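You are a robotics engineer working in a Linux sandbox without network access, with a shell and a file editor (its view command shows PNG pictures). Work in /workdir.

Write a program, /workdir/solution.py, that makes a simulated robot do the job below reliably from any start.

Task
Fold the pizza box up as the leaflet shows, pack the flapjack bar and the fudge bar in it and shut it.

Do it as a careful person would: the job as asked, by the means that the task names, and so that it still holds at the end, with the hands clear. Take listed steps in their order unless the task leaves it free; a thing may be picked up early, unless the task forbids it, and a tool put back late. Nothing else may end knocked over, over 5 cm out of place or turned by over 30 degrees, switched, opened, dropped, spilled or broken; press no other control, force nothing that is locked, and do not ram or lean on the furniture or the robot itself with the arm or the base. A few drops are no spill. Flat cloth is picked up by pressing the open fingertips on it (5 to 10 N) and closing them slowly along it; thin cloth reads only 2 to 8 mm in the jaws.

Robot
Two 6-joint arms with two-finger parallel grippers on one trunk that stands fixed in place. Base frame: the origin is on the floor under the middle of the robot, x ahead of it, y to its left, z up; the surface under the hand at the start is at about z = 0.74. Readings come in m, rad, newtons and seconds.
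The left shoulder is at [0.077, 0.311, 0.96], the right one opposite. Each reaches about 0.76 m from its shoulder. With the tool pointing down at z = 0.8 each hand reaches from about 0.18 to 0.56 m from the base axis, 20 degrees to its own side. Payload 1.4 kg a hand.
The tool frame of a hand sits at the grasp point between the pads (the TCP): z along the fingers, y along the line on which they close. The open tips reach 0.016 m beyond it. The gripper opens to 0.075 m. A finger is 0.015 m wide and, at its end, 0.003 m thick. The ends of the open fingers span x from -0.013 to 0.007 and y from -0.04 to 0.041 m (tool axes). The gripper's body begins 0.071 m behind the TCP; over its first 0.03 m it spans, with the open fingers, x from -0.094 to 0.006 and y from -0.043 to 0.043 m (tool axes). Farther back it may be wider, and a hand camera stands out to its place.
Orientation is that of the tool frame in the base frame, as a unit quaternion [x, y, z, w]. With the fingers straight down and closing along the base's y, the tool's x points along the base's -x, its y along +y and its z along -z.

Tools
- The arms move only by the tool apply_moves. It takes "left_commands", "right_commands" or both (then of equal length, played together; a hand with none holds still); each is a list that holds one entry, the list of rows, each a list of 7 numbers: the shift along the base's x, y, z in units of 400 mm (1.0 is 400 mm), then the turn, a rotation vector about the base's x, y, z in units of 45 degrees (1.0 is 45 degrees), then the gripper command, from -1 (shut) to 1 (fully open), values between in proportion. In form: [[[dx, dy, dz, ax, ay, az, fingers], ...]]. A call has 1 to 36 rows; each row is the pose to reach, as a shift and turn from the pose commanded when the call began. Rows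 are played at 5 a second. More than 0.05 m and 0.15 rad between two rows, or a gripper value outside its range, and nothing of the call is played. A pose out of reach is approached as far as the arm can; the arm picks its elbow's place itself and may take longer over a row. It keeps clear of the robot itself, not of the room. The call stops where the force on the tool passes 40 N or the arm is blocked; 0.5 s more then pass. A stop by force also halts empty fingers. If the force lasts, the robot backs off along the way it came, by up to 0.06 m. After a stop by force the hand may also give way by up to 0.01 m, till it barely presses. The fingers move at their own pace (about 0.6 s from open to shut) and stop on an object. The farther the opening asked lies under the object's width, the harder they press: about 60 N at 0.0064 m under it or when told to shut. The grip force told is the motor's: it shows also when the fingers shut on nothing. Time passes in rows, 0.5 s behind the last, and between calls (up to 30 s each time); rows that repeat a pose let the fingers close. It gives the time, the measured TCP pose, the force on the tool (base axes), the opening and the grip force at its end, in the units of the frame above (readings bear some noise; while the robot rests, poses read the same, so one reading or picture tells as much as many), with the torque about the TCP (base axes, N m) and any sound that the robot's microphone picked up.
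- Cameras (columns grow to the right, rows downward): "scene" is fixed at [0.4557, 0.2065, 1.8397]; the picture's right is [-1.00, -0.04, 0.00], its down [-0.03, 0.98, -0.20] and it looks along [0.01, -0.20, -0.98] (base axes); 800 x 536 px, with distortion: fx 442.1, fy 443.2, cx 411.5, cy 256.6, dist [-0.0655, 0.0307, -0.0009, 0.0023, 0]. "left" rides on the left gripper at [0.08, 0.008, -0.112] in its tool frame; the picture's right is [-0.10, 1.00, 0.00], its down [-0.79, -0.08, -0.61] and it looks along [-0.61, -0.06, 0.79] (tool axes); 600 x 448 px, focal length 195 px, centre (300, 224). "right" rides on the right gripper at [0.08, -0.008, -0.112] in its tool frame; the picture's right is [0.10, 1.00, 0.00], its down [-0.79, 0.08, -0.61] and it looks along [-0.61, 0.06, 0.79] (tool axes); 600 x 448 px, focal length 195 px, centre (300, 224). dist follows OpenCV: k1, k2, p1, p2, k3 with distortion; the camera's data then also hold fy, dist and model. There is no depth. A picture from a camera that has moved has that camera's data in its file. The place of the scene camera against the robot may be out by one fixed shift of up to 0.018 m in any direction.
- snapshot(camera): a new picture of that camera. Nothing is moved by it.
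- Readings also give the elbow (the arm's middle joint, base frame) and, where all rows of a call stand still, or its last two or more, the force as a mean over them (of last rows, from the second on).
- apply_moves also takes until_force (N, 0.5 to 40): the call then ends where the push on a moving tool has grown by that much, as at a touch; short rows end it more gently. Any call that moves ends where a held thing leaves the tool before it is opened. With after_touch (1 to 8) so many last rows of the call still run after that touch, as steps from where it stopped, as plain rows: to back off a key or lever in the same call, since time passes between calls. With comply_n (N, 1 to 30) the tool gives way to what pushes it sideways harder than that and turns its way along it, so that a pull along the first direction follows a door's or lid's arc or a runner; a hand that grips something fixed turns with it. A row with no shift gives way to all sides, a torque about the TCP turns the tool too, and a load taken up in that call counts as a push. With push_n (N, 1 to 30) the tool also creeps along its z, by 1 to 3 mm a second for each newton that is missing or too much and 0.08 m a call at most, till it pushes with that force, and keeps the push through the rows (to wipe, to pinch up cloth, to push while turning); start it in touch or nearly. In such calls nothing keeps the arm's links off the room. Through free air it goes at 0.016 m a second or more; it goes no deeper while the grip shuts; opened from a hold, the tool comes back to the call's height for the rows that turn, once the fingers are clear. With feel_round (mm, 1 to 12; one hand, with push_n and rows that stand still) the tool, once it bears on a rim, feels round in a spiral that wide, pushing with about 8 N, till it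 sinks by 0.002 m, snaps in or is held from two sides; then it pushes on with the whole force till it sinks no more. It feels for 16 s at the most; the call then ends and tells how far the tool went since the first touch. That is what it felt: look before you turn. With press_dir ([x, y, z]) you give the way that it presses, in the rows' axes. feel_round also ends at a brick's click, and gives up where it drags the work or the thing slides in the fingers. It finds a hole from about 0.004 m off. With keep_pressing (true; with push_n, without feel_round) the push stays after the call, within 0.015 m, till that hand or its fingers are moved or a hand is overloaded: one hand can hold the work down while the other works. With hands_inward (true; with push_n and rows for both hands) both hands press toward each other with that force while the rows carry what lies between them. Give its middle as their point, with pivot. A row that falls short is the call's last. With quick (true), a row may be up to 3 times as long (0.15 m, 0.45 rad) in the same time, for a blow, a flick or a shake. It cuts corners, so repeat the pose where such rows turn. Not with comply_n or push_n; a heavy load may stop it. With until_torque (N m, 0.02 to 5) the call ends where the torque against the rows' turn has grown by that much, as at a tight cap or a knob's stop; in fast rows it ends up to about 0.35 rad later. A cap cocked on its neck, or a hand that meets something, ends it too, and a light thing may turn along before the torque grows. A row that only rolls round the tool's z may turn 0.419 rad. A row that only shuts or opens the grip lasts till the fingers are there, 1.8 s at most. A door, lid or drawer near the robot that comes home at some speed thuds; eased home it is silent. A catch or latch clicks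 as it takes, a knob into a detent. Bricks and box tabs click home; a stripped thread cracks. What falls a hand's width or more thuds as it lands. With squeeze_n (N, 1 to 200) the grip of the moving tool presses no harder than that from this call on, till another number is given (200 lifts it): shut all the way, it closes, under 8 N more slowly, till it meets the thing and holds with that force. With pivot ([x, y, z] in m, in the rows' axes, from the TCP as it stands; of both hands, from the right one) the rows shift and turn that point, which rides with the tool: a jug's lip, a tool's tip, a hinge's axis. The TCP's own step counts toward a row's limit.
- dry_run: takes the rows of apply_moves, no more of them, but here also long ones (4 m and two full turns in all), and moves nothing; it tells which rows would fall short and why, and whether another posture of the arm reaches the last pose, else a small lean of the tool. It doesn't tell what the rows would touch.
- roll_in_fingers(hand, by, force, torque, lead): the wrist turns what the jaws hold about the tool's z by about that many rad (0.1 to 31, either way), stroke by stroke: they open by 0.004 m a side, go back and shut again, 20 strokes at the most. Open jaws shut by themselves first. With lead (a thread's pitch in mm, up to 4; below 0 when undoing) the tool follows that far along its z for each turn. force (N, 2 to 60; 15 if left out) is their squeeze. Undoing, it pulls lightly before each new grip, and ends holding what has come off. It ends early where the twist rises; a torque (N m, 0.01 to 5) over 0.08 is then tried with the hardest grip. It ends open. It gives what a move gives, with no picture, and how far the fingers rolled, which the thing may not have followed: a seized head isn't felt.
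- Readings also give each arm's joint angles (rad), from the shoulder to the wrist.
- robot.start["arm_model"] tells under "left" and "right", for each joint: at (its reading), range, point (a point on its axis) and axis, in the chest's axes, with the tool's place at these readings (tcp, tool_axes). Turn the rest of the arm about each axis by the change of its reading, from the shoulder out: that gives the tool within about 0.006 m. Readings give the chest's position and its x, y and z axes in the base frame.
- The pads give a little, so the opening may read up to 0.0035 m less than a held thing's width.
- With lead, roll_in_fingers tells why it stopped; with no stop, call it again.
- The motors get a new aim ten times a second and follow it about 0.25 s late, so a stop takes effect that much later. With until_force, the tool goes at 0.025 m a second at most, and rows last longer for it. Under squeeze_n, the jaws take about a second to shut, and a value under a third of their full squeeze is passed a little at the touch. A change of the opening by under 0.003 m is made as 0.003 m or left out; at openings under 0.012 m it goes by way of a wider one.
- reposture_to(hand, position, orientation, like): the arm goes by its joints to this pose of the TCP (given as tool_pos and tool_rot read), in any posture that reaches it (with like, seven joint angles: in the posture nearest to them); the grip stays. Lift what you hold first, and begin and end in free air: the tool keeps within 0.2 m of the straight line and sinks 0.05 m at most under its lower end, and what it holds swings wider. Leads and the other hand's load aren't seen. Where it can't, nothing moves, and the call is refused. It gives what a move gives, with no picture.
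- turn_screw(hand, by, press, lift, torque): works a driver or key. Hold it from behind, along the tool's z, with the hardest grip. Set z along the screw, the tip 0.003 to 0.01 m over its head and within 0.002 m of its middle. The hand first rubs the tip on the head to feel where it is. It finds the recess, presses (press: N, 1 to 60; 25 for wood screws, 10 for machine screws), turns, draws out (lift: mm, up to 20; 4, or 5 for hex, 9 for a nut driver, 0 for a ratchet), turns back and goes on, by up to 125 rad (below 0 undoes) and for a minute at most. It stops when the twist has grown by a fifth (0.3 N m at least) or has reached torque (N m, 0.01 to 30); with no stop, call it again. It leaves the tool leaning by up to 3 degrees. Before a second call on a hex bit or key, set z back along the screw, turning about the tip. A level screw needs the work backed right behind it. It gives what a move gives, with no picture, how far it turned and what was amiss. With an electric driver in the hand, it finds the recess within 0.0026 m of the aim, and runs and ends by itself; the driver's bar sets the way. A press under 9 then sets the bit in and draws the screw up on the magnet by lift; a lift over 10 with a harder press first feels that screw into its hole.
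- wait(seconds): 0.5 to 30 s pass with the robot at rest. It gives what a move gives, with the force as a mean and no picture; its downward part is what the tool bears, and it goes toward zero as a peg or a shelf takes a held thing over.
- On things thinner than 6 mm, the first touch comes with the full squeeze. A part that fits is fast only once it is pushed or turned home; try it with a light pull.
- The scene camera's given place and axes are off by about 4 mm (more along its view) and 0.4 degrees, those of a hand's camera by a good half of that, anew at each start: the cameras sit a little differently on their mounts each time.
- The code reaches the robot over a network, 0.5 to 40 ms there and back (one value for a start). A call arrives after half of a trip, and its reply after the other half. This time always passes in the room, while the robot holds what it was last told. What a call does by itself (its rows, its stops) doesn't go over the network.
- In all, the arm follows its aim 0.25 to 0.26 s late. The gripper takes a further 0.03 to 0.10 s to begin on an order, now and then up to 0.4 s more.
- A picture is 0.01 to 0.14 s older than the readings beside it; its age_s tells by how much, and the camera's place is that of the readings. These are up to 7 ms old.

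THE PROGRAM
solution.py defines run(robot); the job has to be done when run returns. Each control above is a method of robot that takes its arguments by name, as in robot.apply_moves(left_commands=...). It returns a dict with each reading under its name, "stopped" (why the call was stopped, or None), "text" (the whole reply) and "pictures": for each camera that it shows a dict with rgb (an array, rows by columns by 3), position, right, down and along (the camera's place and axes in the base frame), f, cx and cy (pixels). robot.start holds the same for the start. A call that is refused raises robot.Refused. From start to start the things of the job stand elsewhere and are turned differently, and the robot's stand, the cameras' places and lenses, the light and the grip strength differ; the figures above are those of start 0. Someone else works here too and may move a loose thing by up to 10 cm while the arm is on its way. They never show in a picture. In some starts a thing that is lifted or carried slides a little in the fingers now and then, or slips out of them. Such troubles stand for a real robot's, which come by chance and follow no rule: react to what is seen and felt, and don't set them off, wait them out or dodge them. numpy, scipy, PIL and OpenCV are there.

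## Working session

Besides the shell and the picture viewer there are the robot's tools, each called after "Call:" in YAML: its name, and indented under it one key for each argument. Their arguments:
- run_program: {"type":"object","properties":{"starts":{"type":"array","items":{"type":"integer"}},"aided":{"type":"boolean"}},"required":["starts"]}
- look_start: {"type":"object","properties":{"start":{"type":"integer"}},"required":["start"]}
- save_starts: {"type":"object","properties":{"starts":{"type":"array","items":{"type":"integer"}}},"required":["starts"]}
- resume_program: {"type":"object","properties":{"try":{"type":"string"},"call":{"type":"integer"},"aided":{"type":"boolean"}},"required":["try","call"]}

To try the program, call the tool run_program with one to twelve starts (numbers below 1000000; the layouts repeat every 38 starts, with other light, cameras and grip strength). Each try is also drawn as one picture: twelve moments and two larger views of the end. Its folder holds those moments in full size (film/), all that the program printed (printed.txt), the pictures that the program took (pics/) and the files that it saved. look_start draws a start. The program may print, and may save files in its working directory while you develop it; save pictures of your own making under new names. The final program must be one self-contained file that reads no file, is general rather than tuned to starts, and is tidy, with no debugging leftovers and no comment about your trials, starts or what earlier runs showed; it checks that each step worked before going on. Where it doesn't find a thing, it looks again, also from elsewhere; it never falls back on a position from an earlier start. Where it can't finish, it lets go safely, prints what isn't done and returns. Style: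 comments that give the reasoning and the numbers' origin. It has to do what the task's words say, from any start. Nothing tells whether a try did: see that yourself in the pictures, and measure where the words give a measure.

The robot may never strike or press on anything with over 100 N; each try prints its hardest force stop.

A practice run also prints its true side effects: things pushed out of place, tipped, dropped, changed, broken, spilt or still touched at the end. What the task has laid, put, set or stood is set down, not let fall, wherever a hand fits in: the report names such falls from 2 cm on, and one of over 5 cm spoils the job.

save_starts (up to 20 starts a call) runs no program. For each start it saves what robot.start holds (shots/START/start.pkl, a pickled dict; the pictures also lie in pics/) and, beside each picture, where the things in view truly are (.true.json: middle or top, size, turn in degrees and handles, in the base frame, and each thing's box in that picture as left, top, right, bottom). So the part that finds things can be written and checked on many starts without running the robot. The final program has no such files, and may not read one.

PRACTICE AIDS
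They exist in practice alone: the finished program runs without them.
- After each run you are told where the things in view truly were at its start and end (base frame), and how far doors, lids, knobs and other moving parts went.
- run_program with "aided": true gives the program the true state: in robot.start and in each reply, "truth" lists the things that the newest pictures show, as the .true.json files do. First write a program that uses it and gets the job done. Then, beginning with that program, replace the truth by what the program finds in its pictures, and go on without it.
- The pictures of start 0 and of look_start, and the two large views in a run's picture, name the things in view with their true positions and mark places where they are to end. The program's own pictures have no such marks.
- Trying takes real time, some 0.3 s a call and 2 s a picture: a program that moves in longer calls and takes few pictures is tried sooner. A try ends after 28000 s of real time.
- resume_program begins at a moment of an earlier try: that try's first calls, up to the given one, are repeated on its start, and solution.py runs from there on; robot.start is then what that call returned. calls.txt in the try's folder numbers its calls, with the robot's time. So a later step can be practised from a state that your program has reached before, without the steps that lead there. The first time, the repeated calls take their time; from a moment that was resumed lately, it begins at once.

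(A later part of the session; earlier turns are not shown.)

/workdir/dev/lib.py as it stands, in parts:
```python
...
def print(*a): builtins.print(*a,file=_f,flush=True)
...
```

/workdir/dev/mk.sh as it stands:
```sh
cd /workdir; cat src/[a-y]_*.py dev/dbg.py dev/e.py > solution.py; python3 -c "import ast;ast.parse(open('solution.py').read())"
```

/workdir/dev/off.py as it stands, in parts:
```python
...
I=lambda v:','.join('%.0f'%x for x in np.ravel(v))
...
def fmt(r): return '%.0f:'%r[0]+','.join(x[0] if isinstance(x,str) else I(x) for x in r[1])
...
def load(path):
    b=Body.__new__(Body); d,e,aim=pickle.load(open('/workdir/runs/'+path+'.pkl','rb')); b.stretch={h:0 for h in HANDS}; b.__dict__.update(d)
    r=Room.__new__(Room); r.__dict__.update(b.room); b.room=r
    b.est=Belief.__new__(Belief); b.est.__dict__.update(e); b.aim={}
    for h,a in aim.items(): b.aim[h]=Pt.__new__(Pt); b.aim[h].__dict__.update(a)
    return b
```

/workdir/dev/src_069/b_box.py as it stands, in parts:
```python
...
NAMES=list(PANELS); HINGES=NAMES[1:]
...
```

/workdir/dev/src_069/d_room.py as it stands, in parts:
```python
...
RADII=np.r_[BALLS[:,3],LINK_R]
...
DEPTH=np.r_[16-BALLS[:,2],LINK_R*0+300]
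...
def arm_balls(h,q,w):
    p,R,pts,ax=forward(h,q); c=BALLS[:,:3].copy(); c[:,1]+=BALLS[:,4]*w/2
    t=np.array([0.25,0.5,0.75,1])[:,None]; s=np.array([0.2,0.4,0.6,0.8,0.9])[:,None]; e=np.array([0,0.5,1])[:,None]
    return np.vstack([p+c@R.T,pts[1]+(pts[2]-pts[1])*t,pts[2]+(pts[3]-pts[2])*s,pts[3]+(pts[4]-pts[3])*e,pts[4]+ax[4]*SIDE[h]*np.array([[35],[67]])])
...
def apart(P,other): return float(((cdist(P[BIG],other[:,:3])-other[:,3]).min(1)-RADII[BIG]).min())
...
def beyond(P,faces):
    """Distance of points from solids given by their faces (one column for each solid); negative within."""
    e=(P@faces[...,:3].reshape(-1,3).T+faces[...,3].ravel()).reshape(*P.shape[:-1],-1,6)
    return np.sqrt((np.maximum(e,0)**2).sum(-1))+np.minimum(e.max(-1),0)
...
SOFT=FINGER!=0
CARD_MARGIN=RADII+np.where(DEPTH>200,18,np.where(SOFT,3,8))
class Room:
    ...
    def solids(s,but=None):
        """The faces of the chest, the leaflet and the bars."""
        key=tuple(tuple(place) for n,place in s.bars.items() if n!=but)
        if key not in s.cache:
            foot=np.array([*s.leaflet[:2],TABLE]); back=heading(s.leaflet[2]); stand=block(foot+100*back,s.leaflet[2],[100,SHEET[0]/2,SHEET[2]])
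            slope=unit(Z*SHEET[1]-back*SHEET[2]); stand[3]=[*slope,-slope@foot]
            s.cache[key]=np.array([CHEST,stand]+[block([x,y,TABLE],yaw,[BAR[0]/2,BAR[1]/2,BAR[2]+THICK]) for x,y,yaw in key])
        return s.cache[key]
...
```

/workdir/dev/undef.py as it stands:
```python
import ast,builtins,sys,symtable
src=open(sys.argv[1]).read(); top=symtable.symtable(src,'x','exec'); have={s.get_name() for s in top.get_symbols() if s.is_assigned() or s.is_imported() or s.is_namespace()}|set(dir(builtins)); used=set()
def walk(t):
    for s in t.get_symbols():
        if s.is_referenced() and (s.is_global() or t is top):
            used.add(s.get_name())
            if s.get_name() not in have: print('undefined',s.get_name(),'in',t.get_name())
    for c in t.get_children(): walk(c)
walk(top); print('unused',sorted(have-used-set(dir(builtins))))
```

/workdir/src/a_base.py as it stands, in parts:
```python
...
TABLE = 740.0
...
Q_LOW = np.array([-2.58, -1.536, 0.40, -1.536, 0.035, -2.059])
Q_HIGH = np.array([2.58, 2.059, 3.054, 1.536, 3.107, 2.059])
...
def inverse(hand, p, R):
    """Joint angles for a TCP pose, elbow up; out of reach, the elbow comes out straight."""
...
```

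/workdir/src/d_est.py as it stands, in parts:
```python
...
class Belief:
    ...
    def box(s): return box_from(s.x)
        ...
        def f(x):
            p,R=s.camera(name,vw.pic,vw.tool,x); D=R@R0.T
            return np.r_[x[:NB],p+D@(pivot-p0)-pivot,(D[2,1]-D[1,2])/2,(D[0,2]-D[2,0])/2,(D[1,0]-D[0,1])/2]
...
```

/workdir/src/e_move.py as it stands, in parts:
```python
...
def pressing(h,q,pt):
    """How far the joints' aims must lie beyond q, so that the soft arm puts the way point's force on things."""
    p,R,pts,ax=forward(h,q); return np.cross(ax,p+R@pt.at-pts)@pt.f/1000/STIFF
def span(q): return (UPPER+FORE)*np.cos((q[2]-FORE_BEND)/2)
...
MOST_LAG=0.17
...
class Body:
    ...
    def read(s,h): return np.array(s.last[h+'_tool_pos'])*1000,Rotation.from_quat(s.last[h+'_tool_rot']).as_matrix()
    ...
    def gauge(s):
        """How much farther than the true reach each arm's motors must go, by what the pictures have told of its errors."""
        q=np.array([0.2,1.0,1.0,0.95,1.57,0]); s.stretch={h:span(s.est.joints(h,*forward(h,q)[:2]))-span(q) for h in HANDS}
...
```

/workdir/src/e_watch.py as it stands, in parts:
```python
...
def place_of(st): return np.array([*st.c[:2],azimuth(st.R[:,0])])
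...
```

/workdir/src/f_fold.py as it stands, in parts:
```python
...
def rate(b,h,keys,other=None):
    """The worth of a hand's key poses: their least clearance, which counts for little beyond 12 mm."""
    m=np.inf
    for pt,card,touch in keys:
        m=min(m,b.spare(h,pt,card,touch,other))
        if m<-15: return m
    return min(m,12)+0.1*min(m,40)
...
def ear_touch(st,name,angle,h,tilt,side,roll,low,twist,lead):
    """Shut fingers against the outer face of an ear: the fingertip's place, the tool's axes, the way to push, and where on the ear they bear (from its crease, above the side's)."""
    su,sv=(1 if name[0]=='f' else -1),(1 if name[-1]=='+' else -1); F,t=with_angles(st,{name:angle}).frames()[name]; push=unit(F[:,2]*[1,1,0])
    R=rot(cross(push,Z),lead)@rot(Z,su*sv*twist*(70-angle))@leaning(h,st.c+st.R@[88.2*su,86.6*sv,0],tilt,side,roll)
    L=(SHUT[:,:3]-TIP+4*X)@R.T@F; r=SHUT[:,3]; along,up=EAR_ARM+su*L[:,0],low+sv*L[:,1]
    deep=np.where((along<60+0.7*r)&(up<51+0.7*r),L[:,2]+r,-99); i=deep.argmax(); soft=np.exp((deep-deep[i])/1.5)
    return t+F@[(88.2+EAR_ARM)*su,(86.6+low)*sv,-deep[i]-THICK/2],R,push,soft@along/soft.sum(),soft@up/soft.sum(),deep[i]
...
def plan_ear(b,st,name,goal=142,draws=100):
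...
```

```bash
cd /workdir; cat src/h_lid.py src/i_bars.py dev/dbg.py
```

```text
# ---------------------------------------------------------------- the back wall and the lid
def raised(total): return {'back':min(total,90),'lid':max(total-90,0)}
def wing_pose(st,total,goal,name,h,sign,reach,first,last,w=24,out=0,pull=0):
    """The jaws astride a standing wing. They close along the back crease, so the wing may pivot between the pads as the lid rises."""
    F,t=with_angles(st,{**raised(total),name:90}).frames()[name]; p=t+F@[-144.6-reach-pull,np.sign(PANELS[name][1][1])*(82+26),0]
    y=st.R[:,1]*sign; R=rot(st.R[:,1],first+(last-first)*total/goal)@np.array([cross(y,-Z),y,-Z]).T
    return Pt(p-R[:,2]*out,R,w,(-3,0,4),-F[:,0]*pull/3)
def plan_raise(b,st,goal,draws=100):
    stages=(0,goal/2,goal); cards=[Card(with_angles(st,raised(a))) for a in stages]
    def keys(name,*how):
        return [(wing_pose(st,0,goal,name,*how,w=36,out=50),cards[0],()),*((wing_pose(st,a,goal,name,*how,w=10),c,(name,'flap')) for a,c in zip(stages,cards)),(wing_pose(st,goal*0.55,goal,name,*how,w=30,out=50),Card(with_angles(st,raised(goal*0.55))),())]
    def plan(h):
        score,(name,*how)=search(lambda name,*x:rate(b,h,keys(name,h,*x))-0.2*x[3]-0.03*x[2],['wing+','wing-'],[1,-1],(100,138),(-35,15),(-15,45),draws=2*draws)
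        return score,[h,name]+how,keys(name,h,*how),((-35,40),(-55,55),0)
    return best_pair(b,st,[plan(h) for h in HANDS],draws)
def raise_lid(b,plan,goal):
    """Crease the back wall: lift the lid by a wing, keep it up, and let it back until the crease is slack."""
    _,(h,name,*how),hold=plan; take_hold(b,h,hold)
    def pose(a,**k): return wing_pose(st,a,goal,name,h,*how,**k)
    st=b.est.box(); b.travel(h,pose(0,w=36,out=50)); st=observe(b,h)
    b.outcomes=({'back':(5,45),'lid':(-5,5)},{'back':(-2,8),name:(40,100)})
    shift=follow(b,h,[pose(0,w=36,out=25)],step=14); shift=follow(b,h,[pose(0,w=30)],shift*0.8,step=10); shut=pose(0,w=0).but(shift*0.5)
    b.go(h,shut,shut,shut,shut,step=3,squeeze_n=8); rep(b,h,'grasp'); last=0
    for a in np.linspace(0,goal,5)[1:]:
        if b.width(h)<1.2: break
        shift=follow(b,h,[pose(t,w=0,pull=4) for t in np.linspace(last,a,6)[1:]],shift*0.7,step=14,most=14); last=a; rep(b,h,'%.0f'%a)
    else: b.wait(5)
    b.go(h,*(pose(a,w=0,pull=2) for a in np.linspace(last,last*0.55,10)[1:]),step=16,again=1,carry_on=True); rep(b,h,'back')
    b.go(h,pose(last*0.55,w=26),pose(last*0.55,w=30,out=50),step=14,squeeze_n=200,again=1,carry_on=True)
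    review(b,h)
def lid_pose(J,total,lean,gap=0,push=0):
    """Shut fingers behind the lid: under its front edge at first, then sliding down to its middle."""
    face=max(total,104+lean)
    tip=arc(53,min(total,90))+arc(173,total)-arc(np.interp(total,[10,40,70,115],[32,40,42,93]),face)+arc(1.3+3*np.cos(np.radians(face-90-lean)),face-90)
    return J.pose(0,(tip[0]+gap,max(tip[1],5)),lean,0,arc(push,total+90))
def overhang(st):
    """How far outside the lid the fingers must come down: beyond the flap, and beyond a back wall that leans out."""
    back,total=np.radians([st.ang['back'],min(lid_angle(st),90)])
    return 38+45*max(np.cos(np.radians(lid_angle(st)+st.ang['flap'])),0)+53*max(np.cos(back)-np.cos(total),0)
def lid_angle(st): return st.ang['back']+st.ang['lid']
def plan_swing(b,st,h,draws=100):
    now=min(lid_angle(st),140); stages=[a for a in(70,110,130) if a>now-6]; cards=[Card(st)]+[Card(with_angles(st,raised(a))) for a in stages]
    def keys(sign,along,pitch,lean):
        J=Jaws(st,'back',h,sign,along,pitch); first=lid_pose(J,now-6,lean,gap=overhang(st))
        return [(first.but(Z*65),cards[0],()),(first,cards[0],())]+[(lid_pose(J,a,lean),c,NAMES) for a,c in zip(stages,cards[1:])]
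    score,how=search(lambda *x:rate(b,h,keys(*x))-0.1*abs(x[1])-0.03*abs(x[2])-0.3*abs(x[3]+40),[1,-1],(-30,30),(-45,45),(-48,-32),draws=2*draws)
    value=min(score,plan_tuck(b,st,OTHER[h],b.bulk(h,lid_pose(Jaws(st,'back',h,*how[:3]),165,how[3])),draws//2)[0]) if score>-15 else score
    return value,[h]+how,keys(*how),RIM
def plan_shut(b,st,draws=100): return best_pair(b,st,[plan_swing(b,st,h,draws) for h in HANDS],draws)
def tuck_pose(J,rise,flap,arm,gap=0,push=0):
    """Shut fingers on the flap's outer face, `arm` from its crease, while the lid stands `rise` degrees above level."""
    tip=[-183.2,53]+arc(173,rise)+arc(arm,rise-flap)+arc(3.8+gap,rise-flap+90)
    return J.pose(0,tip,-16,0,arc(-push,rise-flap+90))
def plan_tuck(b,st,h,other,draws=150):
    now=st.ang['flap']; stages=((21,now,34),(21,111,29),(11,101,29)); cards=[Card(with_angles(st,{**raised(180-e),'flap':a})) for e,a,_ in stages]
    def score(sign,along,pitch):
        J=Jaws(st,'front',h,sign,along,pitch)
        keys=[(tuck_pose(J,*stages[0],gap=25),cards[0],())]+[(tuck_pose(J,*a),c,('flap','lid','top','inner','front')) for a,c in zip(stages,cards)]
        return rate(b,h,keys,other)-0.15*abs(along)-0.05*abs(pitch)
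    return search(score,[1,-1],(-25,25),(-45,45),draws=draws)
AJAR=({'back':(35,75),'lid':(25,70),'flap':(35,75)},{'back':(84,92),'lid':(70,86),'flap':(20,100)},{'back':(5,50),'lid':(-5,20),'flap':(35,75)})
CLOSED={'back':(86,91),'lid':(87,95),'flap':(86,92)}
def shut_lid(b,plan):
    """Swing the lid over with one hand, turn its flap down with the other, and press it home."""
    _,(*how,lean),hold=plan; h=how[0]; g=OTHER[h]; take_hold(b,h,hold)
    st=b.est.box(); b.travel(h,lid_pose(Jaws(st,'back',*how),min(lid_angle(st),140)-6,lean,gap=overhang(st)).but(Z*65))
    st=observe(b,h); K=Jaws(st,'back',*how); now=min(lid_angle(st),140)-6
    def pose(a,**k): return lid_pose(K,a,lean,**k)
    b.outcomes=AJAR; b.checked=False
    shift=follow(b,h,[pose(now,gap=overhang(st))],step=14); shift=follow(b,h,[pose(now)],shift*0.7,step=10); rep(b,h,'under')
    for a in(40,70,110,130,159):
        if a>150: b.holding.pop(g); pt=b.aim[g].but(f=(0,0,0)); b.go(g,pt,pt.but(st.R@[15,0,10]),pt.but(st.R@[60,0,40]),step=20)
        if a>now: shift=follow(b,h,[pose(t,push=1) for t in np.linspace(now,a,int((a-now)/5)+2)[1:]],shift*0.7,step=14 if a<150 else 7,most=10); now=a; rep(b,h,str(a))
    for n,a in raised(159).items(): b.est.expect(n,a,3)
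    b.doubts=()
    b.est.loosen(place=4,yaw=1.5,creases=1.5)
    try: tuck_flap(b,g,lambda a,push:pose(a,push=push).but(shift)); b.outcomes=(CLOSED,*AJAR)
    except Stuck as why: log('tuck:',why); b.go(h,*(pose(a) for a in range(150,100,-10)),step=14)
    b.go(h,b.aim[h].but(Z*3,f=(0,0,0)),b.aim[h].but(Z*75,f=(0,0,0)),step=10); b.wait(5); b.doubts=AJAR; review(b,h)
def tuck_flap(b,g,lid):
    """While the other hand keeps the lid 21 degrees open, push the flap upright; then both go down until the front wall has it."""
    h=OTHER[g]; st=b.est.box(); value,how=plan_tuck(b,st,g,b.bulk(h,b.aim[h],lid(170,0))); log('tuck',fmt((value,how)))
    b.travel(g,tuck_pose(Jaws(st,'front',g,*how),21,st.ang['flap'],34,gap=30))
    st=observe(b,g,steady=False); J=Jaws(st,'front',g,*how); rise=180-lid_angle(st); now=st.ang['flap']
    pt=tuck_pose(J,rise,now,34,gap=6); shift=settle(b,g,pt,follow(b,g,[pt],step=12)); rep(b,g,'on')
    def pose(t): return tuck_pose(J,rise,now+(rise+90-now)*t,34-5*t,gap=-3*t,push=0.5+3.5*t)
    for t in(0.5,1):
        shift=follow(b,g,[pose(k) for k in np.linspace(t-0.5,t,4)],shift*0.8,step=5,most=10); rep(b,g,str(t))
    shift=settle(b,g,pose(1),shift,most=12); rep(b,g,'set'); steps=np.linspace(rise,11,6)[1:]
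    b.play({g:[tuck_pose(J,e,e+90,29,gap=-3,push=4).but(shift) for e in steps],h:[lid(180-e,2) for e in steps]},again=1); rep(b,g,'in'); rep(b,h,'in')
    b.go(h,lid(174,3),step=3); rep(b,h,'deeper')
    b.go(g,tuck_pose(J,11,101,29,gap=6).but(Z*3),tuck_pose(J,11,101,29,gap=40).but(Z*40),step=10)
    pt=lid(180,9); b.go(h,pt,pt,pt,step=3,again=1); rep(b,h,'home'); b.wait(4); b.go(h,lid(178,0),step=10)
def check_lid(b):
    """Card creeps back for some seconds, so the lid is looked at again after a quarter of a minute without a hand on it."""
    for h in HANDS: make_way(b,h)
    b.wait(15); b.outcomes=(CLOSED,*AJAR); take_stock(b); b.checked=True
# ---------------------------------------------------------------- the bars
def bar_pose(place,floor,h,sign,along,pitch,slant,w,up=0):
    """The jaws across a bar that lies at (x, y, heading), the lower fingertip 3 mm above what it lies on."""
    a=heading(place[2]); y=cross(Z,a)*sign; R=rot(a,slant)@rot(y,pitch)@np.array([cross(y,-Z),y,-Z]).T
    low=(SHUT[:,:3]@R[2]+SHUT[:,4]*BAR[1]/2*R[2,1]-SHUT[:,3]).min(); at=np.array([-2.,0,9])
    return Pt([*(place[:2]+a[:2]*along),floor+3-low+at@R[2]+up],R,w,at)
def in_box(st,place):
    """A place in the room as seen in the box's frame."""
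    return np.array([*((np.array([*place[:2],0])-st.c)@st.R)[:2],place[2]-place_of(st)[2]])
def in_room(st,spot): return np.array([*(st.c+st.R@[*spot[:2],0])[:2],spot[2]+place_of(st)[2]])
def bar_rim(place,wider=0):
    """Points round a bar's outline at the table's height."""
    corners=np.array(rectangle(BAR[0],BAR[1]+2*wider)[0]); P=np.linspace(corners,np.roll(corners,1,0),5).reshape(-1,2)
    return np.c_[P,0*P[:,0]]@rot(Z,place[2]).T+[*place[:2],TABLE]
def to_walls(spot):
    """The least distance from a bar in the box to a wall; the rolled front takes 10 mm off the floor."""
    P=bar_rim(spot); return min(82-P[:,0].max(),87+P[:,0].min(),85-abs(P[:,1]).max())
def free_slots(b):
    """Places for a bar, side by side with the other one, with 12 mm between them for a finger. 34 mm off the middle leaves as much room to the wall."""
    def free(spot): return all(beyond(bar_rim(spot,12),block([*p[:2],TABLE],p[2],BAR/2)).min()>0 for p in b.packed.values())
    slots=([(*arc(off,a)-[2,0],a+90) for off in(34,39,44)] for a in(0,90,180,270))
    return [spot for row in slots for spot in list(filter(free,row))[:1]]
def plan_bar(b,st,name,draws=100):
    card=Card(st); lies=np.array(b.room.bars[name],float); slots=free_slots(b); floor=TABLE+THICK
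    def score(h,slot,flip,*how):
        goal=in_room(st,slot)+[0,0,flip]; m=np.inf
        for pt,touch in((bar_pose(lies,TABLE,h,*how,OPEN),('base','lid','back')),(bar_pose(goal,floor,h,*how,60),('base',)),(bar_pose(goal,floor,h,*how,60,up=75),()),(bar_pose(lies,TABLE,h,*how,OPEN,up=40),())):
            m=min(m,b.spare(h,pt,card,touch,bar=name))
            if m<-15: break
        return min(m,8)-0.04*abs(how[2])-0.3*abs(how[3])-0.15*abs(how[1])
    return max((search(score,[h],slots,[0,180],[1,-1],(-25,25),(-60,60),(-12,12),draws=2*draws) for h in HANDS),key=lambda f:f[0])
def note_bar(b,name,place):
    """Book a bar as packed if it lies well inside the box and leaves room for the other one."""
    spot=in_box(b.est.box(),place); b.room.bars.pop(name,None); b.packed[name]=spot
    if to_walls(spot)<5 or len(b.packed)<2 and not free_slots(b): del b.packed[name]; b.room.bars[name]=place
def seek_bar(b,name):
    """Look for a bar with the scene camera, then with a hand's camera where it was last."""
    for g in HANDS: make_way(b,g)
    def views():
        yield from scene_views(b)
        for place in filter(np.any,[b.room.bars.get(name,0),place_of(b.est.box())]):
            h=min(HANDS,key=lambda h:abs(shoulder(h)[1]-place[1])); go_to_view(b,h,np.array([*place[:2],TABLE])); yield b.look(h); make_way(b,h)
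    for vw in views():
        score,*place=find_bar(vw,name); log('seek',name,'%.2f'%score,I(place),tbar(name))
        if score>0.42: return note_bar(b,name,place)
    raise Stuck('the %s bar was not found'%name)
def draw_poses(place,h,along,bearing,far,*lean):
    """Shut fingertips on top of a bar, and the same `far` mm nearer to the shoulder."""
    p=np.array([*place[:2],TABLE+BAR[2]])+heading(place[2])*along; R=leaning(h,p,*lean); at=TIP-X*10*ramp(R[2,0],-0.1,0.1)
    return [Pt(p+heading(azimuth(shoulder(h)-p)+bearing)*d,R,0,at) for d in(0,far)]
def plan_draw(b,st,name,draws=100):
    """A bar pulled by a point near one end swings round behind it, into line with the arm, which suits the grasp."""
    card=Card(st); lies=np.array(b.room.bars[name],float); rim=(rim_points(st)@st.R.T+st.c)*[1,1,0]+Z*TABLE
    def score(h,*how):
        start,end=draw_poses(lies,h,*how); m=min(b.spare(h,pt,card,(),bar=name) for pt in(start,end,start.but(Z*35)))
        if m<-15: return m
        P=np.linspace(start.point(),end.point(),4)[1:]-Z*BAR[2]-heading(lies[2])*how[0]/2
        free=min(cdist(P,rim).min(),beyond(P,b.room.solids(name)).min(),b.room.on_table(P).min())-62
        return min(m,6)+0.3*min(free,0)-0.06*max(np.linalg.norm((P[-1]-shoulder(h))[:2])-540,0)-0.05*abs(abs(how[0])-25)-0.02*how[2]
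    return max((search(score,[h],(-38,38),(-60,60),(50,180),(15,60),(-35,35),(-112,112),draws=3*draws) for h in HANDS),key=lambda f:f[0])
def draw_bar(b,name):
    """Bring a bar that is too far off for a grasp nearer. 4 N on its top leaves no dent."""
    value,(h,*how)=plan_draw(b,b.est.box(),name); log('draw %.0f'%value,h,I(how)); make_way(b,OTHER[h]); let_go(b,h)
    b.travel(h,draw_poses(b.room.bars[name],h,*how)[0].but(Z*40))
    if sight_bar(b,h,name): b.room.bars[name]+=drag(b,h,*draw_poses(b.room.bars[name],h,*how),4)*[1,1,0]; seek_bar(b,name)
def sight_bar(b,h,name):
    """Measure the bar's place from the hand above it. False if it has been moved, so that the plan no longer holds."""
    score,*place=find_bar(b.look(h),name); lies=np.array(b.room.bars[name],float); log('bar %.2f'%score,I(place),I(lies),tbar(name))
    if score<0.42: seek_bar(b,name); return False
    change=way(lies,place); change[2]=(change[2]+90)%180-90; b.room.bars[name]=lies+change
    return np.linalg.norm(change*[1,1,2])<30
def pack_bar(b,name):
    """Take a bar across its width with 5 N, which leaves no dent, and set it down in the box."""
    plan=plan_bar(b,b.est.box(),name); log(fmt(plan))
    if plan[0]<0.5 and b.tries['pack the '+name]<4: return draw_bar(b,name)
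    h,slot,flip,*how=plan[1]; make_way(b,OTHER[h]); let_go(b,h); lies=np.array(b.room.bars[name],float)
    def pick(w,**k): return bar_pose(lies,TABLE,h,*how,w,**k)
    def put(w,**k): return bar_pose(in_room(b.est.box(),slot)+[0,0,flip],TABLE+THICK,h,*how,w,**k)
    def held(): return abs(b.width(h)-BAR[1])<7
    def carry(*pts,step=14): return b.go(h,*(pt.but(grip=30) for pt in pts),step=step) and held()
    b.travel(h,pick(OPEN,up=60))
    if not sight_bar(b,h,name): return
    lies=b.room.bars[name]
    shift=follow(b,h,[pick(OPEN,up=25)],step=14); follow(b,h,[pick(OPEN)],shift*0.8,step=10); rep(b,h,'down')
    b.go(h,pick(54),step=5); b.go(h,*[pick(48).but(grip=30)]*6,squeeze_n=5); rep(b,h,'grip'); del b.room.bars[name]
    if not held(): b.go(h,pick(OPEN),step=12,squeeze_n=200)
    elif carry(pick(48,up=100)) and carry(*b.route(h,put(48,up=100))[1],step=30):
        b.est.see(b.look(h)); rep(b,h,'over')
        if carry(put(48,up=75),put(48,up=12),put(48,up=-3),put(48,up=-3),step=10) or b.here(h).tcp[2]<TABLE+35:
            rep(b,h,'set'); b.go(h,put(60),put(60),step=12,squeeze_n=200)
    if b.aim[h].grip<40 and held(): carry(pick(48,up=100),pick(48,up=-3),pick(48,up=-3)); b.go(h,pick(60),pick(60),step=12,squeeze_n=200)
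    b.go(h,b.aim[h].but(Z*max(TABLE+95-b.aim[h].point()[2],0),w=60),step=12,squeeze_n=200,again=1,carry_on=True); b.room.bars[name]=lies
    vw=b.look(h); b.est.see(vw); score,*place=find_bar(b.est.view(h,vw.pic,vw.tool),name); log('bar %.2f'%score,I(in_box(b.est.box(),place)),I(slot),tbar(name))
    if score>0.42: note_bar(b,name,place)
    else: seek_bar(b,name)
import pickle,builtins,os,time
np.set_printoptions(suppress=True,linewidth=200,precision=1)
TRUE={'front':'front wall','top':'wall top','inner':'inner wall','back':'back wall','lid':'lid','flap':'lid flap','side+':'right side','side-':'left side','fear+':'right front ear','fear-':'left front ear','bear+':'right back ear','bear-':'left back ear','wing+':'right lid wing','wing-':'left lid wing'}
_f=open('out.txt','w')
_stuck=[0]
def log(*a): _stuck[0]+=a[:1]==('STUCK',); builtins.print(*a,file=_f,flush=True)
def I(v): return ','.join('%.0f'%x for x in np.ravel(v)).replace('-0','0')
def I1(v): return ','.join('%.1f'%x for x in np.ravel(v))
def fmt(r): return '%.0f:'%r[0]+','.join(x[0] if isinstance(x,str) else I(x) for x in r[1])
def tdict(r): return {t['name'].replace('pizza box ',''):t for t in r.get('truth',[])}
def tang(r):
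    T=tdict(r); return {n:T[m]['now'] for n,m in TRUE.items() if m in T}
def truth_state(r):
    T=tdict(r)
    if 'pizza box' not in T: return None
    c=np.array(T['pizza box']['centre'])*1000; a=T['pizza box']['yaw']-90
    st=State([c[0],c[1],740],rot(Z,a),tang(r)); st.tilt=T['pizza box']['tilt']
    A=[];Bq=[]
    for n in('front','back','side+','side-'):
        if TRUE[n] in T: A.append([*PANELS[n][1],0]); Bq.append(np.array(T[TRUE[n]]['pivot'])*1000)
    if len(A)>=3 and st.tilt<1:
        A=np.array(A+[[0,0,0]]);Bq=np.array(Bq+[c]); a=A[:,0]+1j*A[:,1]; b=Bq[:,0]+1j*Bq[:,1]
        th=np.angle(((b-b.mean())*np.conj(a-a.mean())).sum()); cc=b.mean()-a.mean()*np.exp(1j*th)
        st.c[:2]=cc.real,cc.imag; st.R=turn([0,0,th])
    return st
_was={}; _shot=[None]; _cnt=[0]; _priors=[]
def tell(r): _shot[0]=r; _priors.clear()
def tstr(r):
    st=truth_state(r); out=[]
    for k,v in tang(r).items():
        if abs(v-_was.get(k,0))>=1.5: out.append('%s=%.0f'%(k,v)); _was[k]=v
    if st:
        B=np.r_[st.c[:2],azimuth(st.R[:,0])]
        if (abs(B-_was.get('B',0))>[4,4,2]).any(): out.append('B'+I(B)); _was['B']=B
        if st.tilt: out.append('TILT%s'%st.tilt)
    return ' '.join(out)
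def rep(b,h,tag='',at=None):
    st=b.est.box(); me=b.here(h); aim=b.aim[h]; at=aim.at if at is None else at
    loc=lambda p:(p-st.c)@st.R
    log('   ',tag,h[0],I(loc(me.point(at))),'e',I(loc(me.point(at))-loc(aim.point(at)) if getattr(b,'err_t',0)!=b.last['time_s'] else -b.err@st.R),'F',I(np.array(b.last[h+'_force'])@st.R),'w%.0f/%.0f'%(b.width(h),b.last[h+'_finger_force']),'|',tstr(b.last))
def draw(st,vw,sc=1):
    im=cv2.resize(vw.pic['rgb'][...,::-1],None,fx=sc,fy=sc); A=measure(st,vw,st.frames(),3)
    if A is None: return im
    E,q,n,idx,sil,ppm,d,good=A
    for qq,s,g in zip(q,sil,good): cv2.circle(im,tuple(int(x) for x in (qq+0.5)*sc),1,((255,0,0) if s else (255,255,0)) if g else (0,0,255),-1)
    return im
_STD=('stops so far','stopped in row','time_s','left_','right_','chest','right joints','left joints')
_note0=Body.note
def _note(s):
    _note0(s)
    x=[l for l in s.last['text'].split('\n') if not l.startswith(_STD)]
    if x or s.last['stopped']: log('   !!',(s.last['stopped'] or '').replace('the force on the tool passed its','').replace('; the commanded p','|')[11:62],[l.replace('hand out of reach, approached as far as the arm can','OOR')[:130] for l in x] or '')
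Body.note=_note
_see0=Belief.see
def _see(s,vw,*a,**k):
    _priors.append((s.x.copy(),s.P.copy(),a,k)); return _see0(s,vw,*a,**k)
Belief.see=_see
def record(b,vw,seen):
    _cnt[0]+=1; st=b.est.box(); T=truth_state(_shot[0]); bad=[]
    vw.p,vw.R=b.est.camera(vw.name,vw.pic,vw.tool,b.est.x)
    if T:
        d=way(place_of(T),place_of(st))
        if (abs(d)>[9,9,2]).any(): bad.append('B'+I(d))
    bad+=['%s:%.0f~%.0f'%(n,st.ang[n],b.est.doubt(n)) for n,a in tang(_shot[0]).items() if abs(st.ang[n]-a)>(4.5 if n not in('top','inner') else 12)]
    im=draw(st,vw); cv2.putText(im,'v%d'%_cnt[0],(250,16),0,0.55,(0,255,255),1); cv2.imwrite('v%03d_%s.jpg'%(_cnt[0],vw.name),im,[1,80])
    pickle.dump((vw.name,{**vw.pic,'rgb':cv2.imencode('.png',vw.pic['rgb'])[1],'grey':cv2.imencode('.png',(vw.grey*255).astype(np.uint8))[1],'edge':b.room.edge},vw.tool,[(x,P.astype(np.float32),a,k) for x,P,a,k in _priors[:3]],T and(place_of(T),T.ang)),open('v%03d.pkl'%_cnt[0],'wb'))
    log('  v%d%s'%(_cnt[0],vw.name[0]),{True:'',False:'FAIL',None:'none'}[seen],'%.2f/%d'%(vw.share,vw.count),tstr(_shot[0]) if T else '~'+bstr(st),'ERR '+' '.join(bad) if bad else '')
_bel={}
def bstr(st):
    out=[]
    for k,v in st.ang.items():
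        if abs(v-_bel.get(k,0))>=2.5: out.append('%s=%.0f'%(k,v)); _bel[k]=v
    if (abs(place_of(st)-_bel.get('B',0))>[5,5,2]).any(): out.append('B'+I(place_of(st))); _bel['B']=place_of(st)
    return ' '.join(out)
_n=[0]
def told(b,step,plan):
    log('#%s'%step.name,fmt(plan) if len(plan)>1 and plan[1] else plan[0],'hold '+I(plan[2]) if len(plan)>2 and plan[2] else '','t%.0f cpu%.0f'%(b.last['time_s'],time.process_time()))
_take0=take_step
def take_step(b,step):
    if b.tries[step.name]>=4 or _stuck[0]>=7: log('GIVE UP',step.name); b.tries[step.name]=9; return
    _n[0]+=1; save(b,str(_n[0])); log('@%d %s'%(_n[0],b.last['time_s'])); _take0(b,step)
def save(b,name):
    d={k:v for k,v in b.__dict__.items() if k not in('robot','last','vw')}; est=d.pop('est'); aim=d.pop('aim'); d['room']=d['room'].__dict__
    pickle.dump((d,est.__dict__,{h:a.__dict__ for h,a in aim.items()}),open('ck_%s.pkl'%name,'wb'))
def load(robot,path):
    b=Body.__new__(Body); d,e,aim=pickle.load(open(path,'rb')); b.outcomes=(); b.checked=False; b.__dict__.update(d); b.robot=robot; b.last=robot.start
    r=Room.__new__(Room); r.__dict__.update(b.room); b.room=r
    b.est=Belief.__new__(Belief); b.est.__dict__.update(e); b.aim={}
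    for h,a in aim.items(): b.aim[h]=Pt.__new__(Pt); b.aim[h].__dict__.update(a)
    return b
def resume(robot,run,n):
    'run: folder name'
    global survey
    import glob
    b=load(robot,'/workdir/runs/%s/ck_%d.pkl'%(run,n)); survey=lambda b:None; _n[0]=n-1; return b
def tbar(name):
    t=tdict(_shot[0]).get(name+' bar'); return 'true '+I([*np.array(t['centre'])*1000,t['yaw'],t.get('tilt',0)]) if t else ''
```

```bash
cd /workdir; cat dev/dry.py dev/t29.py dev/off.py dev/sum.sh dev/sh.sh dev/ed.py; ls runs | tail -20
```

```text
exec(open('/workdir/dev/off.py').read())
# the whole job by the planners alone
out=[]
def setb(b,ang):
    for n,a in ang.items(): b.est.expect(n,a,0.1)
def shift_box(b,goal):
    st=b.est.box(); out.append('SHIFT%s[%.0f]'%(I(goal),(plan_shift if handles(st) else plan_slide)(b,st,goal)[0])); b.est.locate(goal,1); b.holding={}
def fold_flap(b,name,how,least,most): setb(b,{'top':5,'inner':20} if name=='inner' else {name:least+8}); b.holding={}
def check_lid(b): b.checked=True
def hold(b,plan): b.holding={OTHER[plan[1][0]]:plan[2]}
def scoop(b,name,plan,*a): setb(b,{name:87 if name[0]=='s' else 90}); hold(b,plan); name[0]=='s' and setb(b,{'fear'+name[-1]:-10,'bear'+name[-1]:-10})
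def fold_ear(b,name,plan,*a): setb(b,{name:90 if name[0]=='b' else 82}); hold(b,plan)
def roll_over(b,plan): setb(b,ROLLED); b.locked=True; b.holding={}
def raise_lid(b,plan,goal): setb(b,{'back':22}); b.holding={}
def pack_bar(b,n):
    r=plan_bar(b,b.est.box(),n); out.append('%.0f'%r[0]+('/draw%.0f'%plan_draw(b,b.est.box(),n)[0] if r[0]<0.5 else '')); b.packed[n]=np.array(r[1][1]); del b.room.bars[n]
def shut_lid(b,plan): setb(b,{'back':90,'lid':90,'flap':90})
def told(b,step,plan):
    w=step.name.split(); out.append(w[0][:2]+w[-1][0]+w[-1][-1]+('%.0f'%plan[0] if plan[0]>=step.good else '(%.0f!)'%plan[0]))
for k in map(int,sys.argv[1:]):
    b=body(k); out.clear(); t=time.process_time()
    try:
        while (s:=next_step(b)): take_step(b,s)
    except Stuck as e: out.append('STUCK')
    print(k,*out,'%.0fs'%(time.process_time()-t),flush=True)
exec(open('/workdir/dev/off.py').read())
for ck,names in(('070_start9/ck_5',('bear+','bear-','fear+','fear-')),('070_start26/ck_6',('bear+','bear-','fear+','fear-'))):
    b=load(ck); b.gauge(); st=b.est.box()
    for n in names:
        t=time.process_time(); p=plan_ear(b,st,n,160 if n[0]=='b' else 142); print(n,fmt(p),'%.2f'%p[1][5],[I(ear_touch(st,n,a,*p[1])[3:]) for a in(10,130)],'%.1fs'%(time.process_time()-t))
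b=load('070_start26/ck_10'); b.gauge(); print(fmt(plan_pinch(b,b.est.box(),'inner')))
import pickle,glob,json,sys,time
exec(''.join(open(f).read() for f in sorted(glob.glob('/workdir/src/[a-y]_*.py'))))
np.set_printoptions(suppress=True,linewidth=200,precision=1)
I=lambda v:','.join('%.0f'%x for x in np.ravel(v))
log=lambda *a:None
LAY=pickle.load(open('/workdir/dev/layouts.pkl','rb')); LAY[14]['edge']=(0,175); LAY[29]['edge']=(-45,172); LAY[34]['edge']=(-45,122); LAY[27]['edge']=(-45,125)
class R0: pass
def body(k):
    r=R0(); r.start=pickle.load(open(f'/workdir/shots/{k}/start.pkl','rb')); b=Body(r); L=LAY[k]; b.room=Room(L['edge'],L['leaf'],dict(L['bars']))
    b.est.x[:2]=L['box'][:2]; b.est.x[5]=np.radians(L['box'][2]); b.aim={h:rest_pose(h) for h in HANDS}; return b
def fmt(r): return '%.0f:'%r[0]+','.join(x[0] if isinstance(x,str) else I(x) for x in r[1])
def at(place,ang={}): return State([*place[:2],TABLE],rot(Z,place[2]),ang)
def load(path):
    b=Body.__new__(Body); d,e,aim=pickle.load(open('/workdir/runs/'+path+'.pkl','rb')); b.stretch={h:0 for h in HANDS}; b.__dict__.update(d)
    r=Room.__new__(Room); r.__dict__.update(b.room); b.room=r
    b.est=Belief.__new__(Belief); b.est.__dict__.update(e); b.aim={}
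    for h,a in aim.items(): b.aim[h]=Pt.__new__(Pt); b.aim[h].__dict__.update(a)
    return b
# brief: steps, troubles, wrong estimates
for d in runs/$1*; do echo == $d; grep -E '^#|STUCK|FAIL|GIVE|only|^shift|^slide|^draw|refind|TILT[5-9]|TILT[1-9][0-9]|blocked|OOR|click|seek' $d/out.txt | sed -E -e 's/ hold .* t/ t/' -e 's/ cpu.*//' -e 's/^(#[^:]*):([lr]),[^ ]*/\1\2/' -e "s/.*(left|right) OOR.*(other arm|body|posture|joint [0-9]).*/OOR \1 \2/" -e 's/^(shift .* -> [^ ]*) .*/\1/' -e 's/.*heard: (.*).\]/\1/' | uniq -c | sed -E 's/^ *1 //; s/^ *([0-9]+) /\1x /' | cut -c1-${2:-80} | tr '\n' ';' | sed 's/  */ /g'; echo; tail -1 $d/printed.txt; done
# sh dev/sh.sh RUNDIR-PREFIX FROM TO : the log of steps FROM..TO, refusals folded
awk -v a=$2 -v b=$3 '/^@/{n=substr($1,2)+0} n>=a&&n<=b' runs/$1/out.txt | awk '/OOR/{k++; if(k>1) next} !/OOR/{if(k>1) print "   (" k " OOR)"; k=0} {print}' | sed -e "s/(row [0-9]*: the arm //" -e 's/ | $//' | cut -c1-${4:-150}
def sub(path,old_start,old_end,new):
    s=open(path).read(); i=s.index(old_start); j=s.index(old_end,i) if old_end else len(s)
    open(path,'w').write(s[:i]+new+s[j:])
def rp(path,*pairs):
    s=open(path).read()
    for a,b in pairs:
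        assert a in s,a
        s=s.replace(a,b)
    open(path,'w').write(s)
A,B,C,T,D,R,M,W,F,G,H,I,J=('/workdir/src/%s.py'%n for n in'a_base b_box c_see c_tour d_est d_room e_move e_watch f_fold g_place h_lid i_bars j_job'.split())
060_start26
061_start26
062_start26
063_start0
063_start26
064_start0
065_start0
066_start0
067_start0
067_start1
067_start16
067_start26
067_start33
067_start9
068_start0
069_start26
069_start9
070_start26
070_start9
071_start9
```

```bash
cd /workdir; ls view | tail -30; ls view | grep -i leaf; sh dev/sum.sh 070 | fold -w 4000; ls runs/070_start26 | head -80 | tr '\n' ' '
```

```text
a.jpg
a.png
m0.jpg
m1.jpg
m2.jpg
m3.jpg
tmpl.png
== runs/070_start26
#pinch side- 13r t31;pinch side+ only -2;shift 393,-176,86 -> 440,-110,75;#pinch side+ 8r t109;#crease side+ 13r t149;#crease side- 13r t181;#turn bear+ 10r t214;#turn bear- 11r t239;#turn fear+ 14l t264;#turn fear- 9l t301;#pinch inner -5r t323;2x !! row 11 (right hand): the arm was blocked (hand on s ; !! row 10 (right hand): the arm was blocked (hand on s ; !! row 14 (right hand): the arm was blocked (hand on s ; !! row 10 (right hand): the arm was blocked (hand on s ;#pinch inner -6r t376;5x !! row 10 (right hand): the arm was blocked (hand on s ;#pinch inner -3l t408;#true side- 14r t437;roll the front only 2;#roll the front 2l t455;roll the front only 2;#roll the front 2l t538;#true side- 12r t620;#roll the front 1l t640;#roll the front -0l t709;#true side- 10r t780;GIVE UP roll the front;2x OOR right other arm;
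Not done: roll the front, and what follows it.
== runs/070_start9
#pinch side- 13r t32;#pinch side+ 13r t82;#crease side+ 15l t119;#crease side- 15r t148;#turn bear+ 5r t180;#turn bear+ 9r t206;#turn bear+ 7r t230;#turn bear- 9r t270;#turn bear- 8r t288;#turn fear+ 12l t310;#turn fear- 7r t350;STUCK the box has moved;OOR left other arm;#turn fear- 10r t378;STUCK the box has moved;#turn fear- 8r t387; v48r FAIL 0.47/34 ERR fear-:-7~4;STUCK the box is not as expected;OOR left other arm;2x OOR right other arm;refind 0.87 420,-136,34 {};#turn fear- 8r t429; v52r FAIL 0.27/22 ;STUCK the box is not as expected;OOR left other arm;OOR right other arm;11x OOR left joint 6;STUCK an arm cannot follow its way;GIVE UP turn fear-;
Not done: turn fear-, and what follows it.
calls.txt ck_1.pkl ck_10.pkl ck_11.pkl ck_12.pkl ck_13.pkl ck_14.pkl ck_15.pkl ck_16.pkl ck_17.pkl ck_18.pkl ck_19.pkl ck_2.pkl ck_3.pkl ck_4.pkl ck_5.pkl ck_6.pkl ck_7.pkl ck_8.pkl ck_9.pkl film film.png out.txt pics printed.txt solution.py v001.pkl v001_scene.jpg v002.pkl v002_left.jpg v003.pkl v003_left.jpg v004.pkl v004_right.jpg v005.pkl v005_right.jpg v006.pkl v006_right.jpg v007.pkl v007_right.jpg v008.pkl v008_right.jpg v009.pkl v009_right.jpg v010.pkl v010_right.jpg v011.pkl v011_right.jpg v012.pkl v012_right.jpg v013.pkl v013_right.jpg v014.pkl v014_right.jpg v015.pkl v015_right.jpg v016.pkl v016_right.jpg v017.pkl v017_right.jpg v018.pkl v018_left.jpg v019.pkl v019_right.jpg v020.pkl v020_right.jpg v021.pkl v021_right.jpg v022.pkl v022_left.jpg v023.pkl v023_right.jpg v024.pkl v024_right.jpg v025.pkl v025_right.jpg v026.pkl v026_right.jpg v027.pkl v027_right.jpg 
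```

View /workdir/start0/pics/000_scene.png

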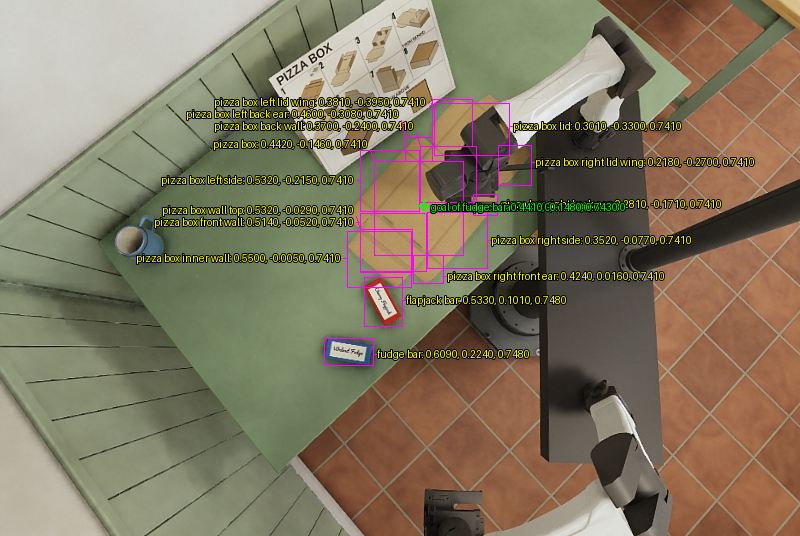

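```bash
cd /workdir; cat >> dev/off.py <<'EOF'
def why(b,h,pt,card,touch=None,other=None,bar=None):
    "what limits a pose"
    q=inverse(h,pt.tcp,pt.R); P=arm_balls(h,q,pt.w); m=150*(np.minimum(q-Q_LOW,Q_HIGH-q)-[0.05,0.05,0,0.1,0.15,0.1])
    out={'j%d'%(m.argmin()+1):m.min(),'elbow':150*(2.45-q[2]),'reach':2*(502-span(q)-b.stretch[h])}
    gaps=card.gaps(P)-CARD_MARGIN; table=P[:,2]-TABLE-RADII-10*~SOFT
    if touch is not None:
        for n in touch: gaps[NAMES.index(n),SOFT]=np.inf
        table[DEPTH<25]=np.inf
    i,j=np.unravel_index(gaps.argmin(),gaps.shape); out['%s@%d'%(NAMES[i],DEPTH[j])]=gaps.min(); out['table@%d'%DEPTH[table.argmin()]]=table.min()
    solid=(beyond(P,b.room.solids(bar))-RADII[:,None]).min(0)-[14,20,6,6][:len(b.room.solids(bar))]; out[['chest','leaf','bar','bar'][solid.argmin()]]=solid.min()
    if other is not None: out['other']=apart(P,other)-16
    if np.linalg.norm(pt.f)>5: out['lag']=500*(MOST_LAG-abs(pressing(h,q,pt)[1]))
    return ' '.join('%s:%.0f'%(k,v) for k,v in sorted(out.items(),key=lambda f:f[1])[:2])
EOF
cat > dev/t30.py <<'EOF'
exec(open('/workdir/dev/off.py').read())
_bp=best_pair
def best_pair(b,st,options,draws):
    for value,how,keys,patch in options:
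        print('   opt %.0f'%value,how[0],I1(how[1:]),'rate %.0f'%rate(b,how[0],keys),'|',' ; '.join(why(b,how[0],*k) for k in keys))
    return _bp(b,st,options,draws)
I1=lambda v:','.join('%.1f'%x for x in np.ravel(v))
for ck,names in(('070_start9/ck_5',('bear+','bear-','fear+','fear-')),('070_start26/ck_6',('bear+','bear-','fear+','fear-'))):
    b=load(ck); b.gauge(); st=b.est.box(); print(I(place_of(st)),b.stretch,{k:round(v) for k,v in st.ang.items() if abs(v)>3})
    for n in names:
        t=time.process_time(); p=plan_ear(b,st,n,160 if n[0]=='b' else 142); print(n,fmt(p),[I(ear_touch(st,n,a,*p[1])[3:]) for a in(10,130)],'%.1fs'%(time.process_time()-t))
EOF
python3 dev/t30.py
```

```text
401,-127,27 {'left': np.float64(-5.9489480660833465), 'right': np.float64(16.441548815250428)} {'side+': 92, 'fear+': -38, 'bear+': -38, 'side-': 86, 'fear-': -13, 'bear-': -13}
   opt 4 left 17.7,-14.0,-25.2,11.1,0.0,19.1 rate 10 | bear+@2:21 chest:43 ; side+@47:21 table@26:27 ; lid@2:9 chest:9 ; side+@59:14 table@26:29 ; side+@59:23 table@26:32 ; side+@47:10 reach:20
   opt -16 right 18.9,2.0,71.2,14.0,0.8,21.3 rate -15 | bear+@2:24 j4:28 ; chest:-15 table@26:28 ; chest:-24 lid@2:10 ; elbow:-62 chest:-19 ; elbow:-63 j6:3 ; j6:-141 side+@2:11
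bear+ 0:l,18,-14,-25,11,0,19 ['44,24,4', '46,40,10'] 3.0s
   opt -6 left 45.0,-25.2,-82.4,26.7,0.3,0.6 rate 13 | reach:13 j3:48 ; bear-@90:14 reach:28 ; bear-@90:21 table@26:34 ; side+@134:13 chest:27 ; side+@134:21 table@26:40 ; side-@2:13 j6:31
   opt 6 right -12.1,-7.6,-73.8,18.0,0.0,22.2 rate 12 | bear-@2:25 j4:31 ; lid@2:23 table@26:30 ; lid@2:15 table@26:33 ; side-@59:11 elbow:13 ; side-@47:14 elbow:15 ; side-@36:11 table@26:40
bear- 6:r,-12,-8,-74,18,0,22 ['43,24,5', '42,47,11'] 2.4s
   opt 8 left 26.3,13.4,22.9,13.2,0.2,20.1 rate 13 | fear+@2:22 elbow:59 ; table@134:19 side+@90:29 ; top@2:12 table@26:28 ; side+@59:12 table@26:30 ; side+@59:19 reach:24 ; reach:13 side+@47:17
   opt 4 right 24.5,-5.0,27.6,23.5,0.0,15.3 rate 13 | fear+@2:30 chest:92 ; side+@134:28 table@26:39 ; side+@59:14 reach:40 ; side+@59:15 reach:16 ; side+@47:18 table@26:44 ; side+@36:16 table@26:43
fear+ 8:l,26,13,23,13,0,20 ['44,20,3', '45,45,13'] 3.2s
   opt -52 left 45.0,30.6,-99.3,12.0,0.1,0.0 rate -32 | j6:-31 reach:-17 ; side-@116:-32 j6:-31 ; j6:-30 table@82:-28 ; j6:-31 table@82:-29 ; table@82:-24 base@90:-16 ; table@82:-25 base@90:-17
   opt 1 right 18.2,-3.8,54.9,23.1,0.2,3.9 rate 14 | reach:16 fear-@2:37 ; side-@59:16 reach:37 ; reach:16 top@2:21 ; top@2:27 table@26:46 ; fear+@82:35 table@26:47 ; side-@2:25 table@26:45
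fear- 1:r,18,-4,55,23,0,4 ['53,48,23', '54,41,9'] 2.8s
441,-116,76 {'left': np.float64(6.53457651022876), 'right': np.float64(-3.3407366165647545)} {'side+': 87, 'fear+': -11, 'bear+': -11, 'side-': 84, 'fear-': -7, 'bear-': -8}
   opt -1 left 35.9,3.5,-11.9,11.0,0.1,7.4 rate 10 | bear+@2:18 chest:52 ; lid@2:19 table@26:25 ; lid@2:10 table@26:26 ; side+@59:9 table@26:29 ; reach:10 side+@73:12 ; side+@59:10 table@26:32
   opt 5 right -3.0,26.4,-92.8,16.1,0.0,2.8 rate 13 | elbow:19 bear+@17:41 ; elbow:15 bear+@90:20 ; lid@2:12 table@26:28 ; lid@59:23 table@26:29 ; bear-@82:19 table@59:27 ; side+@2:12 table@59:26
bear+ 5:r,-3,26,-93,16,0,3 ['63,43,24', '45,20,4'] 2.4s
   opt -114 left 45.0,8.2,100.0,28.0,0.0,8.0 rate -89 | reach:-42 j3:-24 ; reach:-42 j3:-24 ; reach:-42 j3:-24 ; reach:-42 j3:-24 ; side+@134:33 table@26:44 ; side-@2:13 table@26:39
   opt 10 right 30.1,28.5,-34.9,14.9,0.4,6.9 rate 12 | bear-@2:20 reach:31 ; wing-@2:20 table@26:26 ; lid@2:11 table@26:27 ; lid@17:24 table@82:29 ; elbow:20 side+@134:24 ; side-@2:11 elbow:15
bear- 10:r,30,28,-35,15,0,7 ['51,23,5', '45,18,2'] 2.2s
   opt 13 left 7.2,1.9,96.9,15.9,0.0,25.0 rate 13 | fear+@2:24 elbow:29 ; inner@2:21 elbow:22 ; top@2:12 elbow:27 ; bar:17 top@17:24 ; inner@59:27 bar:29 ; reach:15 side+@2:24
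   opt 12 right 19.1,-10.5,-10.1,15.4,0.0,24.9 rate 13 | fear+@2:22 chest:35 ; top@2:21 table@26:27 ; top@2:13 table@26:29 ; side+@73:23 table@26:33 ; reach:19 side+@90:20 ; side+@47:20 table@26:37
fear+ 13:l,7,2,97,16,0,25 ['47,22,3', '45,20,4'] 3.7s
   opt 6 left 42.4,-35.0,42.0,23.7,0.0,0.2 rate 13 | reach:16 fear-@2:35 ; table@82:20 reach:26 ; bar:17 top@2:18 ; table@82:27 top@17:29 ; side+@134:25 table@82:28 ; side-@47:14 table@82:27
   opt -3 right 33.6,-1.5,12.0,27.6,0.1,0.7 rate 13 | reach:21 fear-@2:37 ; side-@59:13 table@26:42 ; side-@59:18 table@26:44 ; top@2:30 table@26:48 ; side+@134:37 table@26:50 ; side-@2:26 table@26:48
fear- 6:l,42,-35,42,24,0,0 ['60,40,15', '44,26,2'] 3.2s
```

```bash
cd /workdir; export OMP_NUM_THREADS=1 OPENBLAS_NUM_THREADS=1; (timeout 560 python3 dev/dry.py 26 0 1 > /tmp/d0.txt &  timeout 560 python3 dev/dry.py 9 16 6 > /tmp/d1.txt; wait); cat /tmp/d0.txt /tmp/d1.txt
```

```text
26 pis-13 SHIFT425,-95,75[4] pis+9 crs+15 crs-14 SHIFT425,-140,90[4] tub+9 tub-9 tuf+12 tuf-7 piir11 SHIFT410,-110,82[4] roft8 SHIFT515,25,52[4] piw+13 piw-13 crw+15 crw-14 SHIFT470,-50,90[4] pifp13 rabk7 pafk0 6 pafe0 5 shld13 chld0 63s
0 pis-13 pis+12 crs+11 crs-14 tub+(1!) tub-6 tuf+11 SHIFT365,-95,68[4] tuf-7 piir12 SHIFT365,-110,52[4] roft10 SHIFT575,-80,22[4] piw+13 piw-13 crw+15 crw-14 SHIFT410,-185,60[4] pifp6 rabk7 pafk0 5 pafe0 4 shld13 chld0 103s
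1 pis-13 pis+10 crs+14 crs-15 SHIFT440,-170,90[4] tub+11 tub-7 tuf+12 tuf-8 piir12 SHIFT440,-155,60[4] SHIFT440,-200,52[4] roft10 SHIFT500,-5,52[4] piw+10 piw-13 crw+11 crw-13 SHIFT455,-50,90[4] pifp13 rabk7 pafk0 2 pafe0 6 shld14 chld0 90s
9 pis+13 pis-13 crs+13 crs-12 tub+(5!) SHIFT410,-95,60[4] tub-10 tuf+12 SHIFT410,-80,75[4] tuf-8 piir12 SHIFT395,-80,45[4] roft8 SHIFT500,25,52[4] piw+12 piw-13 crw+14 crw-13 SHIFT440,-5,90[4] pifp12 rabk6 pafk0 6 pafe0 -34/draw4 shld12 chld0 128s
16 pis-13 pis+10 crs+13 crs-14 SHIFT440,-80,82[4] tub+6 tub-8 tuf+12 tuf-8 piir9 roft(3!) SHIFT500,10,52[4] piw+11 piw-13 crw+14 crw-15 SHIFT440,-20,90[4] pifp12 rabk7 pafk0 6 pafe0 5 shld14 chld0 82s
6 SHIFT470,-230,119[13] pis-3 SHIFT440,-155,68[4] pis+9 crs+12 crs-14 SHIFT410,-155,98[4] tub+10 tub-8 tuf+11 tuf-10 SHIFT410,-185,75[4] piir12 SHIFT440,-200,68[4] roft10 SHIFT530,-5,45[4] piw+12 piw-13 crw+15 crw-14 SHIFT500,-110,82[4] pifp12 rabk7 pafk0 7 pafe0 3 shld13 chld0 70s
```

```bash
cd /workdir; : > dev/e.py; sh dev/mk.sh; python3 dev/undef.py solution.py
```

```text
unused ['I1', 'box_state', 'finger', 'os', 'resume', 'run']
```

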